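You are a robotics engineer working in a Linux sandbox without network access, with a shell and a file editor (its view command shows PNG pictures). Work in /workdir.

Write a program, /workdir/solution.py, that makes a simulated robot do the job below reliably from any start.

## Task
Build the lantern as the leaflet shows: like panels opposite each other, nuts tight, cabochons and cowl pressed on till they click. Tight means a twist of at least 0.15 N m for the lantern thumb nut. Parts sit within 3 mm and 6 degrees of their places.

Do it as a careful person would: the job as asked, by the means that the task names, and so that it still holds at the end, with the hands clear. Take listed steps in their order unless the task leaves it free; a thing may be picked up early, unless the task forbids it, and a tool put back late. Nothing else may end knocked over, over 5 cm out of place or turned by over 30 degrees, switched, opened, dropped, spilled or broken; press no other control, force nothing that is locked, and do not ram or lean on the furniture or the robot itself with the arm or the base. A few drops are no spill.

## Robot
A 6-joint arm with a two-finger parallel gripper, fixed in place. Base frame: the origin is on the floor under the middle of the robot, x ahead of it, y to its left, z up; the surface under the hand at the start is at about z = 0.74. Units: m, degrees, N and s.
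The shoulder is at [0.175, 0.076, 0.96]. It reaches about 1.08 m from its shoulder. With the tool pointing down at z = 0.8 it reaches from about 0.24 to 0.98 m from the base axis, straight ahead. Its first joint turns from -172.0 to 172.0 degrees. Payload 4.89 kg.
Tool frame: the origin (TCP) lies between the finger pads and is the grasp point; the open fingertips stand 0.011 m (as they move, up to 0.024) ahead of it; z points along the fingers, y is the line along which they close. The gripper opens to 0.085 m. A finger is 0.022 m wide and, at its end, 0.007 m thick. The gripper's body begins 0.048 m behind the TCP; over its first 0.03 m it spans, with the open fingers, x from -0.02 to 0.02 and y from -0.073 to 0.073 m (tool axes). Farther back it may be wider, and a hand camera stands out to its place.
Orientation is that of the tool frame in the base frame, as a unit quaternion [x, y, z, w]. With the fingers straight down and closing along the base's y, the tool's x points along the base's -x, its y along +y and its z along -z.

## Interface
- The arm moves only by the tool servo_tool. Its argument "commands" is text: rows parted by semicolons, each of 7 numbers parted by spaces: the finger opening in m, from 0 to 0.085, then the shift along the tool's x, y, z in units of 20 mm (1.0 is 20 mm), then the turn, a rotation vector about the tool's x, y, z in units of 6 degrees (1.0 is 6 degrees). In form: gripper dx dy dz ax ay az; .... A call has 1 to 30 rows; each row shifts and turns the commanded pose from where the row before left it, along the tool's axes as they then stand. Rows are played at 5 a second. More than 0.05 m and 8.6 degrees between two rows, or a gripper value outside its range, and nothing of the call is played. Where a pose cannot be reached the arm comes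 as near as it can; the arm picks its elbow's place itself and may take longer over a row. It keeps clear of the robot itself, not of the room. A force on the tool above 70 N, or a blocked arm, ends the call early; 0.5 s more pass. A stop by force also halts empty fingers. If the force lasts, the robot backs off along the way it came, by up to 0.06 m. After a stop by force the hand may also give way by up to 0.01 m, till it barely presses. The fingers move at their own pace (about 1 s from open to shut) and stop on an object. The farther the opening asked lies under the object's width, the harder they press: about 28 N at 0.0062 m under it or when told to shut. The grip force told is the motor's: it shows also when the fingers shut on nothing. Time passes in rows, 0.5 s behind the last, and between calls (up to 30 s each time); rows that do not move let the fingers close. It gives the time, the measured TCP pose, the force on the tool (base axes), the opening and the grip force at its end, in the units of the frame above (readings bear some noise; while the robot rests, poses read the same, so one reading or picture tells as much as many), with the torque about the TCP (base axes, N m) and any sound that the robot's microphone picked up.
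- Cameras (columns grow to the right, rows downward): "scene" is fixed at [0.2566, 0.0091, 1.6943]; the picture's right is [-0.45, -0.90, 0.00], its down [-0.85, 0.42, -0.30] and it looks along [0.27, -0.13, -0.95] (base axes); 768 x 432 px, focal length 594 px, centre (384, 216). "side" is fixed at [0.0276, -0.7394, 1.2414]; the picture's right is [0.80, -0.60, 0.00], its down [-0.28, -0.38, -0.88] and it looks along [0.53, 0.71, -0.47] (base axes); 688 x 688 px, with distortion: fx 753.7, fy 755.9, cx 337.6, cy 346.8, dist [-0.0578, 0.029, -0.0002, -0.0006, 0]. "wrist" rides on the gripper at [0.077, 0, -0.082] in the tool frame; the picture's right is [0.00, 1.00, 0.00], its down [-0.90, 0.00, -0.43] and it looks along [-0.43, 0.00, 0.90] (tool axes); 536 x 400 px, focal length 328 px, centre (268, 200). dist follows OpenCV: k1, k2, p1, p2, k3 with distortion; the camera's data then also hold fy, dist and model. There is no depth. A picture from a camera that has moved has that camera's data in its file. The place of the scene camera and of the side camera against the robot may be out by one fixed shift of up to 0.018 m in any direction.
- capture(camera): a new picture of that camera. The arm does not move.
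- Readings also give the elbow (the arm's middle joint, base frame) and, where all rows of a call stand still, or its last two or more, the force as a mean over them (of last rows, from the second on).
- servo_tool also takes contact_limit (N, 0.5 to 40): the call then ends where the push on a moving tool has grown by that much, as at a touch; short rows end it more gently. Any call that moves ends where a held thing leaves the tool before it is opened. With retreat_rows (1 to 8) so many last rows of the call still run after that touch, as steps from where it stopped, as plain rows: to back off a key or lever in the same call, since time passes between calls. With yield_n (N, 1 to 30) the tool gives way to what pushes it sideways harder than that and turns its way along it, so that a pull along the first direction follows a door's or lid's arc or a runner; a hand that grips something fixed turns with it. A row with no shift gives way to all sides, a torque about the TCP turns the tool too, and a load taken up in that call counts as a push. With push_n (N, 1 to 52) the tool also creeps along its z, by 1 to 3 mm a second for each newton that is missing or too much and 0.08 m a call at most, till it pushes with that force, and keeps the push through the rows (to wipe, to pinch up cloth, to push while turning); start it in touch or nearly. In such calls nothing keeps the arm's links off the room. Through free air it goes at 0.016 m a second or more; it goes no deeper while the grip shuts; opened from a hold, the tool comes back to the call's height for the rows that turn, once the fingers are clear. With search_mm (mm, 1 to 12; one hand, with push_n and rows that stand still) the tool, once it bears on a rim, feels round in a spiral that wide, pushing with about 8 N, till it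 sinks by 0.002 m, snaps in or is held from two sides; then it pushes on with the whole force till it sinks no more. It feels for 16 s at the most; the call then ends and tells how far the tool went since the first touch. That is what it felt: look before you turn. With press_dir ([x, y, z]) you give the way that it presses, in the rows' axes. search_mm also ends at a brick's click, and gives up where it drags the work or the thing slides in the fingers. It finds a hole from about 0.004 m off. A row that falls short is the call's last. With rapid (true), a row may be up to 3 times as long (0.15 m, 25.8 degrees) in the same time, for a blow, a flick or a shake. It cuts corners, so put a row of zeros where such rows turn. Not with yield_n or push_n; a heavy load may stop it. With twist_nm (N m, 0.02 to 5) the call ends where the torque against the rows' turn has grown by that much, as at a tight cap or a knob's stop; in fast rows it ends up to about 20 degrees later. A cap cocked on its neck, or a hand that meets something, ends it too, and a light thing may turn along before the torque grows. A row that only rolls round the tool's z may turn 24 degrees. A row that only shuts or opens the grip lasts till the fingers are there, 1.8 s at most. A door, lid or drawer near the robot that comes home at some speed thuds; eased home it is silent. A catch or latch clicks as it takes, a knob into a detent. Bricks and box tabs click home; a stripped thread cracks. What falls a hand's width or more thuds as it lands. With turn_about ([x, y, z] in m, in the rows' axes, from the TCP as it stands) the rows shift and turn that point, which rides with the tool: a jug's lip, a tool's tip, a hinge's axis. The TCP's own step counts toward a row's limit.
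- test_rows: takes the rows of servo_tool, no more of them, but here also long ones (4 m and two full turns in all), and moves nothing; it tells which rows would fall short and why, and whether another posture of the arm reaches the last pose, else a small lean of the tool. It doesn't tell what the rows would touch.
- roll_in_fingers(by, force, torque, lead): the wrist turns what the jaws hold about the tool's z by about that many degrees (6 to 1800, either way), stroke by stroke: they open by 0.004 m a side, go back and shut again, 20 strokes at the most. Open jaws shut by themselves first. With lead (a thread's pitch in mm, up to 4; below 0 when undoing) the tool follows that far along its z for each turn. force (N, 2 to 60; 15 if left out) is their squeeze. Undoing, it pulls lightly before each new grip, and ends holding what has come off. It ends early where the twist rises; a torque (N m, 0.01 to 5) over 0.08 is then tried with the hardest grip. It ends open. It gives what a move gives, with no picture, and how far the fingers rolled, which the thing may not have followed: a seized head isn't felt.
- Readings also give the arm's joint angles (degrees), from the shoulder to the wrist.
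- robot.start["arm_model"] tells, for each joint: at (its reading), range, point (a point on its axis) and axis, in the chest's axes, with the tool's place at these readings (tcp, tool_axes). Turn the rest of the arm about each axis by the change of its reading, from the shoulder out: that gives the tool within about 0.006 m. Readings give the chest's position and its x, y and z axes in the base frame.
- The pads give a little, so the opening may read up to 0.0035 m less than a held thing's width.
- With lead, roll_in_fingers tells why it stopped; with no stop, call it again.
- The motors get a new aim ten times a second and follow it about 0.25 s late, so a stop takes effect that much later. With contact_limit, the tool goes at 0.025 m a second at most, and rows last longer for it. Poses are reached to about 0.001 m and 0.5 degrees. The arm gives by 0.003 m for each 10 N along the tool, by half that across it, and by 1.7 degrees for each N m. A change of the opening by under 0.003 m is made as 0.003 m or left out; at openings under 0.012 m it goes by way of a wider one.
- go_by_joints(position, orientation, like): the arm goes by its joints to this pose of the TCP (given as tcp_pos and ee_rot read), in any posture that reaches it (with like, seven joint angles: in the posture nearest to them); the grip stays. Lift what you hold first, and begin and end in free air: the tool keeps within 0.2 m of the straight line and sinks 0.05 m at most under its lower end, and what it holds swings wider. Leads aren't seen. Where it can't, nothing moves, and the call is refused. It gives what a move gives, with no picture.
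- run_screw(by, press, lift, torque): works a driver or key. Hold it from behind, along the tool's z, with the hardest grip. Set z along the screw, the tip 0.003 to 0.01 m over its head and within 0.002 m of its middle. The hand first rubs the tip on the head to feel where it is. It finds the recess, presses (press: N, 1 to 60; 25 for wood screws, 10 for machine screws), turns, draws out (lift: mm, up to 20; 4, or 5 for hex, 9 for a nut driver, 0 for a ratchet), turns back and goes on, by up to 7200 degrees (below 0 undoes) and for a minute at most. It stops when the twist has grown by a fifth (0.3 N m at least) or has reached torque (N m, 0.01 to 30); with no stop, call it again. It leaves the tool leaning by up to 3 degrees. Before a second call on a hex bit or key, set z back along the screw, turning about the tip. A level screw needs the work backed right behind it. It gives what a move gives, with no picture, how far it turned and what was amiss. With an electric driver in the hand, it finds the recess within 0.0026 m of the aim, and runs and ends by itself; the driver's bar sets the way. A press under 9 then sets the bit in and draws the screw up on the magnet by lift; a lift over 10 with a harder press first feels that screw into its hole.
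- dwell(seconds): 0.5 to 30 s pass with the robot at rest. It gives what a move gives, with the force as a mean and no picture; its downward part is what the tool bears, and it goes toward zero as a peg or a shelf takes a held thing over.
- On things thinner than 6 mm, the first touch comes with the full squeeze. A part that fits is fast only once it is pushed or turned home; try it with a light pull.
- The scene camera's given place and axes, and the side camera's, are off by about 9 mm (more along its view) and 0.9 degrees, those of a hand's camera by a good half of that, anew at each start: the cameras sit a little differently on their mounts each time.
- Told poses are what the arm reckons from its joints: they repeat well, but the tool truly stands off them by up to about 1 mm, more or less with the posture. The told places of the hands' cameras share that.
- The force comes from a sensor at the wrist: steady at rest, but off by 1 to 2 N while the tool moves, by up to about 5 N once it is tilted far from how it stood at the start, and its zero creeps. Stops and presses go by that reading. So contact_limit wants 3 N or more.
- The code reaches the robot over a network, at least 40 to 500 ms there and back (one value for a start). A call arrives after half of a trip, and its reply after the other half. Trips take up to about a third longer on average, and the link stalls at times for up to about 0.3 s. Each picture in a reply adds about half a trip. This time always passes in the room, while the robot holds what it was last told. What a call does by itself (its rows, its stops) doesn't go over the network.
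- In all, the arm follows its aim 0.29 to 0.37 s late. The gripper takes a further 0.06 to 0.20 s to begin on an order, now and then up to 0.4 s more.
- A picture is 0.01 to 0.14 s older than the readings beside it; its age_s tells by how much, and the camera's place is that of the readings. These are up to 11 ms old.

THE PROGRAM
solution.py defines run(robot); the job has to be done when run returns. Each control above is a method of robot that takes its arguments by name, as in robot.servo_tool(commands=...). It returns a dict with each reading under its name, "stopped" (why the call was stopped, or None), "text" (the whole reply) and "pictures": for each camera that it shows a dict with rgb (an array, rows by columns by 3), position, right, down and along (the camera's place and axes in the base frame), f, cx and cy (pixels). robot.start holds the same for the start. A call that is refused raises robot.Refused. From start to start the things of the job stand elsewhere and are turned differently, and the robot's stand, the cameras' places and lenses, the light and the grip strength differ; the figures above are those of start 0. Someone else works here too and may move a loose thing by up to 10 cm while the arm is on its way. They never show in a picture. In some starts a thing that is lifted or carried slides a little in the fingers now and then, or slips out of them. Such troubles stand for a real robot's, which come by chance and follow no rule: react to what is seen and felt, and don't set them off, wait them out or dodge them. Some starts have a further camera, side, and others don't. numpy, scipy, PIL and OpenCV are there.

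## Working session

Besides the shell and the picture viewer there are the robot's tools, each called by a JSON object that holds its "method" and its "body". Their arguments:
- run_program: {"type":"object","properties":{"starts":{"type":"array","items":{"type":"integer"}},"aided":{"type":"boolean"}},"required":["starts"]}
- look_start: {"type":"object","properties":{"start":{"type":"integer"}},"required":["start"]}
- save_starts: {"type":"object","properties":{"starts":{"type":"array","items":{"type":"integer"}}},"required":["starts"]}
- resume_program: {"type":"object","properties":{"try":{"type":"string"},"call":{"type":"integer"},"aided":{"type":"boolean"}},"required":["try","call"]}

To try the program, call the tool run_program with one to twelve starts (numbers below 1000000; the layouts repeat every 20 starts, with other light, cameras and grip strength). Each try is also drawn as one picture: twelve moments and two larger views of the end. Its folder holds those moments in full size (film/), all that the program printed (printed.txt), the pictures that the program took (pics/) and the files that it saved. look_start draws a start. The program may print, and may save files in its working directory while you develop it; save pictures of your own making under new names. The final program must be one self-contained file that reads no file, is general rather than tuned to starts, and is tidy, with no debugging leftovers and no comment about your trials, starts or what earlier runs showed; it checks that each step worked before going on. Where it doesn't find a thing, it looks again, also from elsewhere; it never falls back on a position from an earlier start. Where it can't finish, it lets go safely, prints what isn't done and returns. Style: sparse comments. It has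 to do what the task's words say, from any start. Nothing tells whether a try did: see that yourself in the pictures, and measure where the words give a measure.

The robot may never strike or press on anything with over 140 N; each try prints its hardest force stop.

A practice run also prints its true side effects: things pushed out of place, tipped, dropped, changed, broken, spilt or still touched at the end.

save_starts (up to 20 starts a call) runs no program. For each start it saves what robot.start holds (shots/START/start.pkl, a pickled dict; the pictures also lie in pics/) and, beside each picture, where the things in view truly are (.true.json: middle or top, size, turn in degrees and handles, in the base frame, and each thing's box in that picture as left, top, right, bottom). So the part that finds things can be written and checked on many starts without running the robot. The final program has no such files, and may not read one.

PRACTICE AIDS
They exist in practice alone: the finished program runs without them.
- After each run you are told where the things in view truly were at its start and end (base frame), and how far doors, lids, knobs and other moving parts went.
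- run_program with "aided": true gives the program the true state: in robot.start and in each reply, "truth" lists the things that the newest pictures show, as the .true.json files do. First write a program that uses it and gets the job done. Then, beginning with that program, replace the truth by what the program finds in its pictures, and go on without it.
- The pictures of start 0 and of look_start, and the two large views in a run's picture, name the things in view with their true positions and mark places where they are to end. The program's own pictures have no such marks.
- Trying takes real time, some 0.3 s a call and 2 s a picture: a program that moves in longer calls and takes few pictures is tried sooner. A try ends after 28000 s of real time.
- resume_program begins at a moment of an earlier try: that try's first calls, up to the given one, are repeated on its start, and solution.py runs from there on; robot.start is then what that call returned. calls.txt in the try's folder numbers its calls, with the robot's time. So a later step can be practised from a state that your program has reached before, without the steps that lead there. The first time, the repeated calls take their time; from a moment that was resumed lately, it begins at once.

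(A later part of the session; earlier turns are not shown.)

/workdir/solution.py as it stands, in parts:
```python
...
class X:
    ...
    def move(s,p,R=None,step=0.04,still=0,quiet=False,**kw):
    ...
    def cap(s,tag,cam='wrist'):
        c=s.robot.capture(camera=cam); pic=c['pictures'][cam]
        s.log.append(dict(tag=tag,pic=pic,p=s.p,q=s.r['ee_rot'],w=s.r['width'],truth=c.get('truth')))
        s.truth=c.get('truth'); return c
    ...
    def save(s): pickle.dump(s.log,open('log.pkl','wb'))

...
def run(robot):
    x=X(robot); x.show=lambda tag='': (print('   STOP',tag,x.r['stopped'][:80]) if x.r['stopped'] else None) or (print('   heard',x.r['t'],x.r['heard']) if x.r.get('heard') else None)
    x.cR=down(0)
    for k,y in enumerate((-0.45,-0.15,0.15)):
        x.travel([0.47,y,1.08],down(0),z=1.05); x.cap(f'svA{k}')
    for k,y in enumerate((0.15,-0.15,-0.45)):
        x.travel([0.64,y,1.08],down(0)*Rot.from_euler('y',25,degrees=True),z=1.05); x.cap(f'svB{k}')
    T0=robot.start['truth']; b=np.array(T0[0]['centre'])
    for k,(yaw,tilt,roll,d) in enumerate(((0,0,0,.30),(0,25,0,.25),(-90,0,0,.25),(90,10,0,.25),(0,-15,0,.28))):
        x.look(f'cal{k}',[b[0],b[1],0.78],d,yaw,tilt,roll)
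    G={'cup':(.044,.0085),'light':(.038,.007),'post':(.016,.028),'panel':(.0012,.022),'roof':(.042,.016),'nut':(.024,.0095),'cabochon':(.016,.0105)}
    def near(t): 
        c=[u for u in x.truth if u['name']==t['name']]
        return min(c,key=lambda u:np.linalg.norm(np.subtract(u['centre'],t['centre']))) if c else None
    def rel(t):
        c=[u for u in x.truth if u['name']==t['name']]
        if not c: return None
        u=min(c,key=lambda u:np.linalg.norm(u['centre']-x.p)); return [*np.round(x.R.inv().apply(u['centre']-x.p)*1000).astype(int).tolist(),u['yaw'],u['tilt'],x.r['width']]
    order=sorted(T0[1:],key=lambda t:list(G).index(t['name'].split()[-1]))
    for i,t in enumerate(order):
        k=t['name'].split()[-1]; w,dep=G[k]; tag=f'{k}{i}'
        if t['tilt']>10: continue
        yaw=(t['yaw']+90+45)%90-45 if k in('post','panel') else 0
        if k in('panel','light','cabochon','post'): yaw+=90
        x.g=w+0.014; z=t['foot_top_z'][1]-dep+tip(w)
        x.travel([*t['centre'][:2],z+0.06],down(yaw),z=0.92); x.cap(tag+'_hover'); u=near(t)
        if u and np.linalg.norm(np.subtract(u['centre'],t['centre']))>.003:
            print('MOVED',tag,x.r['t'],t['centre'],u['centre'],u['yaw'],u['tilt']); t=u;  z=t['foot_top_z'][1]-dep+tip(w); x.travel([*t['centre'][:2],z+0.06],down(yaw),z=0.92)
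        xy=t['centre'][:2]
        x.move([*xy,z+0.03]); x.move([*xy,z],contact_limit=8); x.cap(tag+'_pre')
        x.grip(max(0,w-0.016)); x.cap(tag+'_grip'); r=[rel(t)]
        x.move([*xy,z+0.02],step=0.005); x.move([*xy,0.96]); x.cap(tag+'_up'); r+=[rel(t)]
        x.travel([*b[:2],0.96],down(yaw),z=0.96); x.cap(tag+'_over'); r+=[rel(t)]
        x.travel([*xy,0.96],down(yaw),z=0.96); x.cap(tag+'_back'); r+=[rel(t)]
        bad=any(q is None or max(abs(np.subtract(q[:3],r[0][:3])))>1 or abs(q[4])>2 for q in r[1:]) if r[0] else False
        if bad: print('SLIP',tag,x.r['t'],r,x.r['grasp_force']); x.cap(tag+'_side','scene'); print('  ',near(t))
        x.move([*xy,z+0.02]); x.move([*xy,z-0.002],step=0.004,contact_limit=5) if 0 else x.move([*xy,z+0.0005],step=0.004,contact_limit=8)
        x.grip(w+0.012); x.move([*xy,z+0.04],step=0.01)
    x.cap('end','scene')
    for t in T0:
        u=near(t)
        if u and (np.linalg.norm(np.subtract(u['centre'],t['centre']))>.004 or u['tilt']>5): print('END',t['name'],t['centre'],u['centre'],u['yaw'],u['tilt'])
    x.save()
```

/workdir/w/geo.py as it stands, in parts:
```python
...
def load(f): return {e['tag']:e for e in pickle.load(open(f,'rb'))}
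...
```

{"method": "run_program", "body": {"starts": [1,2,3,4,5,6], "aided": true}}

```text
start 1: the program ran to its end; ended at 384 s after 330 calls; force stops 0; side effects: none; picture: runs/008_start1/film.png
truly, at the start (base frame, m): lantern base middle [0.586, -0.227, 0.796], turned 65.0 degrees; grooved post middle [0.659, 0.095, 0.788], turned -95.0 degrees; grooved post middle [0.655, 0.041, 0.788], turned -95.0 degrees; grooved post middle [0.65, -0.013, 0.788], turned -95.0 degrees; grooved post middle [0.645, -0.067, 0.788], turned -95.0 degrees; brass lantern panel middle [0.508, 0.084, 0.785], turned -95.0 degrees; brass lantern panel middle [0.568, -0.036, 0.785], turned -95.0 degrees; copper lantern panel middle [0.498, -0.029, 0.785], turned -95.0 degrees; copper lantern panel middle [0.578, 0.078, 0.785], turned -95.0 degrees; candle cup middle [0.598, -0.534, 0.754], turned -88.0 degrees; tea light middle [0.676, -0.531, 0.762], turned -88.0 degrees; lantern roof middle [0.64, -0.406, 0.765], turned -88.0 degrees; lantern thumb nut middle [0.528, -0.362, 0.761], turned -88.0 degrees; resin cabochon middle [0.499, -0.457, 0.762], turned -176.0 degrees; lantern thumb nut middle [0.53, -0.416, 0.761], turned -88.0 degrees; resin cabochon middle [0.471, -0.403, 0.762], turned -29.0 degrees
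truly, at the end (base frame, m): lantern base middle [0.586, -0.227, 0.796], turned 65.0 degrees; grooved post middle [0.658, 0.095, 0.788], turned -95.0 degrees; grooved post middle [0.654, 0.042, 0.788], turned -95.0 degrees; grooved post middle [0.649, -0.013, 0.788], turned -95.0 degrees; grooved post middle [0.644, -0.066, 0.788], turned -95.0 degrees; brass lantern panel middle [0.512, 0.084, 0.785], turned -95.0 degrees; brass lantern panel middle [0.571, -0.036, 0.785], turned -95.0 degrees; copper lantern panel middle [0.499, -0.029, 0.785], turned -95.0 degrees; copper lantern panel middle [0.577, 0.078, 0.785], turned -95.0 degrees; candle cup middle [0.598, -0.534, 0.754], turned -88.0 degrees; tea light middle [0.676, -0.531, 0.762], turned -88.0 degrees; lantern roof middle [0.64, -0.406, 0.765], turned -88.0 degrees; lantern thumb nut middle [0.528, -0.362, 0.761], turned -88.0 degrees; resin cabochon middle [0.499, -0.456, 0.762], turned -174.0 degrees; lantern thumb nut middle [0.583, -0.286, 0.765], turned 6.0 degrees; resin cabochon middle [0.472, -0.404, 0.762], turned -30.0 degrees
SLIP post3 130.4 [[0, 0, 40, -95.0, 0, 0.016], [0, 0, 40, -95.0, 0, 0.016], [0, 0, 43, -95.0, 0, 0.016], [-1, 0, 43, -95.0, 0, 0.016]] 31.7
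   {'name': 'grooved post', 'centre': [0.659, 0.095, 0.788], 'size': [0.016, 0.016, 0.088], 'yaw': -95.0, 'tilt': 0, 'foot_top_z': [0.744, 0.832]}
   STOP mv [ 0.586 -0.227  0.96 ] err [ 0.   0.6 -0.6] stopped in row 7: the held thing left the tool; the commanded pose is now the me
   heard 328.2 thud
SLIP nut12 330.3 [[0, 0, 22, -88.0, 0, 0.024], [0, 0, 22, -88.0, 0, 0.024], [3, -60, 195, 4.0, 84, 0.008], [2, 54, 199, -88.0, 0, 0.008]] 0.0
   {'name': 'lantern thumb nut', 'centre': [0.528, -0.362, 0.761], 'size': [0.024, 0.024, 0.014], 'yaw': -88.0, 'tilt': 0, 'foot_top_z': [0.754, 0.768]}
END brass lantern panel [0.508, 0.084, 0.785] [0.512, 0.084, 0.785] -95.0 5
END lantern thumb nut [0.53, -0.416, 0.761] [0.528, -0.362, 0.761] -88.0 0

start 2: the program ran to its end; ended at 470 s after 309 calls; force stops 0; side effects: none; picture: runs/008_start2/film.png
truly, at the start (base frame, m): lantern base middle [0.548, -0.101, 0.796], turned 177.0 degrees; grooved post middle [0.606, 0.196, 0.788], turned -90.0 degrees; grooved post middle [0.606, 0.142, 0.788], turned -90.0 degrees; grooved post middle [0.606, 0.088, 0.788], turned -90.0 degrees; grooved post middle [0.606, 0.034, 0.788], turned -90.0 degrees; brass lantern panel middle [0.456, 0.172, 0.785], turned -90.0 degrees; brass lantern panel middle [0.526, 0.058, 0.785], turned -90.0 degrees; copper lantern panel middle [0.456, 0.058, 0.785], turned -90.0 degrees; copper lantern panel middle [0.526, 0.172, 0.785], turned -90.0 degrees; candle cup middle [0.542, -0.438, 0.754], turned -90.0 degrees; tea light middle [0.612, -0.464, 0.762], turned -25.0 degrees; lantern roof middle [0.588, -0.312, 0.765], turned -90.0 degrees; lantern thumb nut middle [0.473, -0.206, 0.747], turned 40.0 degrees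; resin cabochon middle [0.412, -0.315, 0.762], turned -90.0 degrees; lantern thumb nut middle [0.478, -0.318, 0.761], turned -90.0 degrees; resin cabochon middle [0.412, -0.362, 0.762], turned -90.0 degrees
truly, at the end (base frame, m): lantern base middle [0.548, -0.101, 0.796], turned 177.0 degrees; grooved post middle [0.605, 0.196, 0.788], turned -90.0 degrees; grooved post middle [0.605, 0.142, 0.788], turned -90.0 degrees; grooved post middle [0.605, 0.088, 0.788], turned -90.0 degrees; grooved post middle [0.605, 0.035, 0.788], turned -90.0 degrees; brass lantern panel middle [0.457, 0.173, 0.785], turned -90.0 degrees; brass lantern panel middle [0.531, 0.058, 0.785], turned -90.0 degrees; copper lantern panel middle [0.456, 0.058, 0.785], turned -90.0 degrees; copper lantern panel middle [0.53, 0.172, 0.785], turned -90.0 degrees; candle cup middle [0.542, -0.438, 0.754], turned -90.0 degrees; tea light middle [0.612, -0.464, 0.762], turned -25.0 degrees; lantern roof middle [0.588, -0.312, 0.765], turned -90.0 degrees; lantern thumb nut middle [0.473, -0.206, 0.747], turned 40.0 degrees; resin cabochon middle [0.412, -0.315, 0.762], turned -90.0 degrees; lantern thumb nut middle [0.478, -0.319, 0.761], turned -90.0 degrees; resin cabochon middle [0.412, -0.361, 0.762], turned -90.0 degrees
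   STOP mv [0.456  0.172  0.8298] err [-0.1  0.4 13.4] stopped in row 4: the force on the tool changed by as much as was asked; the com
   STOP mv [0.526  0.058  0.8298] err [-0.4 -0.2 13.5] stopped in row 4: the force on the tool changed by as much as was asked; the com
SLIP panel8 311.1 [[0, -1, 45, -90.0, 1, 0.0012], [0, 0, 43, -90.0, 0, 0.0012], [0, -1, 44, -90.0, 0, 0.0012], [0, 0, 44, -90.0, 0, 0.0012]] 17.3
   {'name': 'copper lantern panel', 'centre': [0.456, 0.058, 0.916], 'size': [0.079, 0.001, 0.083], 'yaw': -90.0, 'tilt': 0, 'foot_top_z': [0.874, 0.957]}
   STOP mv [0.456  0.058  0.8298] err [ 0.2  0.6 13.4] stopped in row 4: the force on the tool changed by as much as was asked; the com
   STOP mv [0.526  0.172  0.8298] err [-0.6  0.3 13.7] stopped in row 4: the force on the tool changed by as much as was asked; the com
END brass lantern panel [0.526, 0.058, 0.785] [0.531, 0.058, 0.785] -90.0 5
END copper lantern panel [0.526, 0.172, 0.785] [0.53, 0.172, 0.785] -90.0 4
END lantern thumb nut [0.473, -0.206, 0.747] [0.473, -0.206, 0.747] 40.0 180

start 3: the program ran to its end; ended at 429 s after 327 calls; force stops 0; side effects: none; picture: runs/008_start3/film.png
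truly, at the start (base frame, m): lantern base middle [0.624, -0.242, 0.796], turned 88.0 degrees; grooved post middle [0.714, 0.08, 0.788], turned -95.0 degrees; grooved post middle [0.709, 0.026, 0.788], turned -95.0 degrees; grooved post middle [0.704, -0.028, 0.788], turned -95.0 degrees; grooved post middle [0.699, -0.082, 0.788], turned -95.0 degrees; brass lantern panel middle [0.562, 0.07, 0.785], turned -95.0 degrees; brass lantern panel middle [0.622, -0.05, 0.785], turned -95.0 degrees; copper lantern panel middle [0.552, -0.044, 0.785], turned -95.0 degrees; copper lantern panel middle [0.632, 0.063, 0.785], turned -95.0 degrees; candle cup middle [0.638, -0.554, 0.754], turned -91.0 degrees; tea light middle [0.716, -0.555, 0.762], turned -91.0 degrees; lantern roof middle [0.686, -0.429, 0.765], turned -91.0 degrees; lantern thumb nut middle [0.587, -0.368, 0.761], turned 33.0 degrees; resin cabochon middle [0.505, -0.461, 0.762], turned -9.0 degrees; lantern thumb nut middle [0.6, -0.443, 0.761], turned -178.0 degrees; resin cabochon middle [0.558, -0.447, 0.762], turned -126.0 degrees
truly, at the end (base frame, m): lantern base middle [0.624, -0.242, 0.796], turned 88.0 degrees; grooved post middle [0.713, 0.08, 0.788], turned -95.0 degrees; grooved post middle [0.708, 0.026, 0.788], turned -95.0 degrees; grooved post middle [0.703, -0.028, 0.788], turned -94.0 degrees; grooved post middle [0.698, -0.082, 0.788], turned -95.0 degrees; brass lantern panel middle [0.56, 0.07, 0.785], turned -95.0 degrees; brass lantern panel middle [0.623, -0.05, 0.785], turned -95.0 degrees; copper lantern panel middle [0.554, -0.044, 0.785], turned -95.0 degrees; copper lantern panel middle [0.635, 0.064, 0.785], turned -95.0 degrees; candle cup middle [0.638, -0.554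, 0.754], turned -91.0 degrees; tea light middle [0.716, -0.556, 0.762], turned -91.0 degrees; lantern roof middle [0.686, -0.429, 0.765], turned -91.0 degrees; lantern thumb nut middle [0.588, -0.368, 0.761], turned 31.0 degrees; resin cabochon middle [0.505, -0.461, 0.762], turned -9.0 degrees; lantern thumb nut middle [0.599, -0.443, 0.761], turned -178.0 degrees; resin cabochon middle [0.558, -0.447, 0.762], turned -126.0 degrees
   STOP mv [0.562  0.07   0.8298] err [-0.4  0.1 13.6] stopped in row 4: the force on the tool changed by as much as was asked; the com
   STOP mv [ 0.622  -0.05    0.8298] err [-0.4 -0.1 13.7] stopped in row 4: the force on the tool changed by as much as was asked; the com
   STOP mv [ 0.552  -0.044   0.8298] err [-0.3 -0.1 13.4] stopped in row 4: the force on the tool changed by as much as was asked; the com
   STOP mv [0.632  0.063  0.8298] err [-0.2  0.8 13.7] stopped in row 4: the force on the tool changed by as much as was asked; the com

start 4: the program ran to its end; ended at 431 s after 330 calls; force stops 0; side effects: none; picture: runs/008_start4/film.png
truly, at the start (base frame, m): lantern base middle [0.463, -0.089, 0.796], turned 25.0 degrees; grooved post middle [0.577, 0.237, 0.788], turned -91.0 degrees; grooved post middle [0.576, 0.183, 0.788], turned -91.0 degrees; grooved post middle [0.575, 0.129, 0.788], turned -91.0 degrees; grooved post middle [0.574, 0.075, 0.788], turned -91.0 degrees; brass lantern panel middle [0.427, 0.216, 0.785], turned -91.0 degrees; brass lantern panel middle [0.495, 0.1, 0.785], turned -91.0 degrees; copper lantern panel middle [0.425, 0.102, 0.785], turned -91.0 degrees; copper lantern panel middle [0.497, 0.214, 0.785], turned -91.0 degrees; candle cup middle [0.492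, -0.388, 0.754], turned -90.0 degrees; tea light middle [0.571, -0.361, 0.762], turned 151.0 degrees; lantern roof middle [0.538, -0.262, 0.765], turned -90.0 degrees; lantern thumb nut middle [0.428, -0.214, 0.761], turned -90.0 degrees; resin cabochon middle [0.362, -0.265, 0.762], turned -90.0 degrees; lantern thumb nut middle [0.428, -0.268, 0.761], turned -90.0 degrees; resin cabochon middle [0.362, -0.312, 0.762], turned -90.0 degrees
truly, at the end (base frame, m): lantern base middle [0.463, -0.089, 0.796], turned 25.0 degrees; grooved post middle [0.577, 0.237, 0.788], turned -91.0 degrees; grooved post middle [0.576, 0.183, 0.788], turned -91.0 degrees; grooved post middle [0.574, 0.129, 0.788], turned -91.0 degrees; grooved post middle [0.574, 0.075, 0.788], turned -91.0 degrees; brass lantern panel middle [0.431, 0.215, 0.785], turned -91.0 degrees; brass lantern panel middle [0.499, 0.101, 0.785], turned -91.0 degrees; copper lantern panel middle [0.428, 0.102, 0.785], turned -91.0 degrees; copper lantern panel middle [0.501, 0.214, 0.785], turned -91.0 degrees; candle cup middle [0.492, -0.388, 0.754], turned -95.0 degrees; tea light middle [0.571, -0.361, 0.762], turned 149.0 degrees; lantern roof middle [0.538, -0.262, 0.765], turned -90.0 degrees; lantern thumb nut middle [0.428, -0.214, 0.761], turned -90.0 degrees; resin cabochon middle [0.362, -0.265, 0.762], turned -72.0 degrees; lantern thumb nut middle [0.429, -0.268, 0.761], turned -100.0 degrees; resin cabochon middle [0.362, -0.312, 0.762], turned -90.0 degrees
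   STOP mv [0.427  0.216  0.8298] err [ 0.   0.4 13.8] stopped in row 4: the force on the tool changed by as much as was asked; the com
   STOP mv [0.425  0.102  0.8298] err [-0.3 -0.2 13.9] stopped in row 4: the force on the tool changed by as much as was asked; the com
SLIP panel9 294.4 [[0, -1, 43, -91.0, 1, 0.0012], [0, 0, 44, -91.0, 0, 0.0012], [0, 0, 48, -91.0, 0, 0.0012], [0, 0, 48, -91.0, 0, 0.0012]] 20.8
   {'name': 'copper lantern panel', 'centre': [0.497, 0.214, 0.912], 'size': [0.079, 0.001, 0.083], 'yaw': -91.0, 'tilt': 0, 'foot_top_z': [0.871, 0.954]}
   STOP mv [0.497  0.214  0.8298] err [ 0.5 -0.5  3.2] stopped in row 5: the force on the tool changed by as much as was asked; the com
   STOP mv [ 0.428  -0.214   0.7826] err [ 0.2 -0.1  6.7] stopped in row 1: the force on the tool changed by as much as was asked; the com
SLIP nut11 346.1 [[0, 0, 31, -90.0, 0, 0.0077], [0, 0, 199, -90.0, 0, 0.0071], [34, -125, 199, -90.0, 0, 0.0071], [0, 0, 199, -90.0, 0, 0.0071]] 0.0
   {'name': 'lantern thumb nut', 'centre': [0.428, -0.214, 0.761], 'size': [0.024, 0.024, 0.014], 'yaw': -90.0, 'tilt': 0, 'foot_top_z': [0.754, 0.768]}
   STOP mv [ 0.428  -0.214   0.7831] err [-0.6  0.   8.9] stopped in row 5: the force on the tool changed by as much as was asked; the com
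END brass lantern panel [0.427, 0.216, 0.785] [0.431, 0.215, 0.785] -91.0 5
END brass lantern panel [0.495, 0.1, 0.785] [0.499, 0.101, 0.785] -91.0 4
END copper lantern panel [0.497, 0.214, 0.785] [0.501, 0.214, 0.785] -91.0 4

start 5: the program ran to its end; ended at 434 s after 329 calls; force stops 0; side effects: none; picture: runs/008_start5/film.png
truly, at the start (base frame, m): lantern base middle [0.525, -0.104, 0.796], turned -74.0 degrees; grooved post middle [0.606, 0.196, 0.788], turned -90.0 degrees; grooved post middle [0.606, 0.142, 0.788], turned -90.0 degrees; grooved post middle [0.606, 0.088, 0.788], turned -90.0 degrees; grooved post middle [0.606, 0.034, 0.788], turned -90.0 degrees; brass lantern panel middle [0.456, 0.172, 0.785], turned -90.0 degrees; brass lantern panel middle [0.526, 0.058, 0.785], turned -90.0 degrees; copper lantern panel middle [0.456, 0.058, 0.785], turned -90.0 degrees; copper lantern panel middle [0.526, 0.172, 0.785], turned -90.0 degrees; candle cup middle [0.542, -0.438, 0.754], turned -90.0 degrees; tea light middle [0.62, -0.438, 0.762], turned -90.0 degrees; lantern roof middle [0.588, -0.312, 0.765], turned -90.0 degrees; lantern thumb nut middle [0.478, -0.264, 0.761], turned -90.0 degrees; resin cabochon middle [0.412, -0.315, 0.762], turned -90.0 degrees; lantern thumb nut middle [0.497, -0.362, 0.761], turned 1.0 degrees; resin cabochon middle [0.412, -0.362, 0.762], turned -90.0 degrees
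truly, at the end (base frame, m): lantern base middle [0.525, -0.104, 0.796], turned -74.0 degrees; grooved post middle [0.606, 0.196, 0.788], turned -90.0 degrees; grooved post middle [0.605, 0.142, 0.788], turned -90.0 degrees; grooved post middle [0.605, 0.088, 0.788], turned -90.0 degrees; grooved post middle [0.606, 0.035, 0.788], turned -90.0 degrees; brass lantern panel middle [0.454, 0.171, 0.785], turned -90.0 degrees; brass lantern panel middle [0.53, 0.058, 0.785], turned -90.0 degrees; copper lantern panel middle [0.46, 0.059, 0.785], turned -90.0 degrees; copper lantern panel middle [0.524, 0.172, 0.785], turned -90.0 degrees; candle cup middle [0.542, -0.438, 0.754], turned -90.0 degrees; tea light middle [0.62, -0.438, 0.762], turned -90.0 degrees; lantern roof middle [0.589, -0.312, 0.765], turned -90.0 degrees; lantern thumb nut middle [0.478, -0.265, 0.761], turned -90.0 degrees; resin cabochon middle [0.412, -0.315, 0.762], turned -90.0 degrees; lantern thumb nut middle [0.497, -0.364, 0.761], turned 1.0 degrees; resin cabochon middle [0.413, -0.363, 0.762], turned -106.0 degrees
   STOP mv [0.456  0.172  0.8298] err [ 0.  -0.1 13.5] stopped in row 4: the force on the tool changed by as much as was asked; the com
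SLIP panel8 269.5 [[0, -1, 43, -90.0, 1, 0.0011], [0, 0, 45, -90.0, 0, 0.0011], [0, -1, 43, -90.0, 0, 0.0011], [0, -1, 43, -90.0, 0, 0.0011]] 17.3
   {'name': 'copper lantern panel', 'centre': [0.457, 0.058, 0.917], 'size': [0.079, 0.001, 0.083], 'yaw': -90.0, 'tilt': 0, 'foot_top_z': [0.875, 0.958]}
SLIP panel9 295.2 [[-1, -1, 44, -90.0, 1, 0.0011], [-1, -1, 55, -90.0, 0, 0.0011], [-1, -1, 54, -90.0, 0, 0.0011], [-1, -1, 55, -90.0, 0, 0.0011]] 17.9
   {'name': 'copper lantern panel', 'centre': [0.527, 0.173, 0.905], 'size': [0.079, 0.001, 0.083], 'yaw': -90.0, 'tilt': 0, 'foot_top_z': [0.864, 0.947]}
   STOP mv [0.526  0.172  0.8298] err [ 0.5  0.  19.8] stopped in row 4: the force on the tool changed by as much as was asked; the com
END brass lantern panel [0.526, 0.058, 0.785] [0.53, 0.058, 0.785] -90.0 4
END copper lantern panel [0.456, 0.058, 0.785] [0.46, 0.059, 0.785] -90.0 4

start 6: the program ran to its end; ended at 425 s after 327 calls; force stops 0; side effects: none; picture: runs/008_start6/film.png
truly, at the start (base frame, m): lantern base middle [0.657, -0.122, 0.796], turned 119.0 degrees; grooved post middle [0.689, 0.183, 0.788], turned -94.0 degrees; grooved post middle [0.686, 0.129, 0.788], turned -94.0 degrees; grooved post middle [0.682, 0.075, 0.788], turned -94.0 degrees; grooved post middle [0.679, 0.021, 0.788], turned -94.0 degrees; brass lantern panel middle [0.538, 0.168, 0.785], turned -94.0 degrees; brass lantern panel middle [0.601, 0.05, 0.785], turned -94.0 degrees; copper lantern panel middle [0.531, 0.054, 0.785], turned -94.0 degrees; copper lantern panel middle [0.608, 0.164, 0.785], turned -94.0 degrees; candle cup middle [0.642, -0.438, 0.754], turned -90.0 degrees; tea light middle [0.72, -0.438, 0.762], turned -90.0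 degrees; lantern roof middle [0.688, -0.312, 0.765], turned -90.0 degrees; lantern thumb nut middle [0.578, -0.264, 0.761], turned -90.0 degrees; resin cabochon middle [0.512, -0.315, 0.762], turned -90.0 degrees; lantern thumb nut middle [0.52, -0.466, 0.761], turned 175.0 degrees; resin cabochon middle [0.512, -0.362, 0.762], turned -90.0 degrees
truly, at the end (base frame, m): lantern base middle [0.657, -0.122, 0.796], turned 119.0 degrees; grooved post middle [0.689, 0.182, 0.788], turned -94.0 degrees; grooved post middle [0.686, 0.129, 0.788], turned -94.0 degrees; grooved post middle [0.681, 0.074, 0.788], turned -94.0 degrees; grooved post middle [0.679, 0.021, 0.788], turned -94.0 degrees; brass lantern panel middle [0.543, 0.167, 0.785], turned -94.0 degrees; brass lantern panel middle [0.605, 0.049, 0.785], turned -94.0 degrees; copper lantern panel middle [0.535, 0.053, 0.785], turned -94.0 degrees; copper lantern panel middle [0.612, 0.163, 0.785], turned -94.0 degrees; candle cup middle [0.642, -0.438, 0.754], turned -90.0 degrees; tea light middle [0.72, -0.439, 0.762], turned -90.0 degrees; lantern roof middle [0.688, -0.312, 0.765], turned -90.0 degrees; lantern thumb nut middle [0.578, -0.265, 0.761], turned -90.0 degrees; resin cabochon middle [0.512, -0.314, 0.762], turned -111.0 degrees; lantern thumb nut middle [0.52, -0.467, 0.761], turned 175.0 degrees; resin cabochon middle [0.512, -0.362, 0.762], turned -90.0 degrees
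   STOP mv [0.538  0.168  0.8298] err [ 0.1  0.1 13.5] stopped in row 4: the force on the tool changed by as much as was asked; the com
   STOP mv [0.531  0.054  0.8298] err [-0.5  0.1 13.1] stopped in row 4: the force on the tool changed by as much as was asked; the com
   STOP mv [ 0.512  -0.362   0.7829] err [ 0.1 -0.2  2.8] stopped in row 1: the force on the tool changed by as much as was asked; the com
   STOP mv [ 0.512  -0.362   0.7834] err [ 0.3 -0.4  2.4] stopped in row 5: the force on the tool changed by as much as was asked; the com
END brass lantern panel [0.538, 0.168, 0.785] [0.543, 0.167, 0.785] -94.0 5
END brass lantern panel [0.601, 0.05, 0.785] [0.605, 0.049, 0.785] -94.0 5
END copper lantern panel [0.531, 0.054, 0.785] [0.535, 0.053, 0.785] -94.0 4
END copper lantern panel [0.608, 0.164, 0.785] [0.612, 0.163, 0.785] -94.0 4
```

```bash
cd /workdir; python3 - <<'E'
import json
for i in range(20):
    for t in json.load(open(f'shots/{i}/pics/000_scene.true.json'))['things']:
        if t['tilt']>3: print(i,t['name'],t['centre'],t['tilt'])
s=open('solution.py').read()
s=s.replace("'post':(.016,.028),'panel':(.0012,.022),'roof':(.042,.016),'nut':(.024,.0095),'cabochon':(.016,.0105)","'post':(.016,.034),'panel':(.0012,.033),'roof':(.042,.016),'nut':(.024,.0125),'cabochon':(.016,.0135)").replace("'light':(.038,.007)","'light':(.038,.014)")
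s=s.replace("order=sorted(T0[1:],key=lambda t:list(G).index(t['name'].split()[-1]))","order=[t for t in T0 if 'post' in t['name']]*4+[t for t in T0 if 'light' in t['name'] or 'nut' in t['name']]")
s=s.replace("x.cap(tag+'_pre')","pass").replace("print('   STOP',tag,x.r['stopped'][:80])","print('   STOP',x.r['stopped'][:50])").replace("; x.cap(tag+'_side','scene'); print('  ',near(t))","")
s=s.replace("x.move([*xy,z+0.02]); x.move","x.move([*xy,z+0.03]); x.move").replace("if bad: print","if bad and x.r['grasp_force']<3: print('OUT',tag,x.r['t'],r); x.cap(tag+'_scene','scene'); x.save(); return\n        if bad: print")
s=s.replace("x.g=w+0.014; z=","x.cap('x','scene') if 0 else 0; x.g=w+0.014; z=")
open('solution.py','w').write(s)
E
```

```text
2 lantern thumb nut [0.473, -0.206, 0.747] 180
15 lantern thumb nut [0.486, -0.111, 0.75] 45
```

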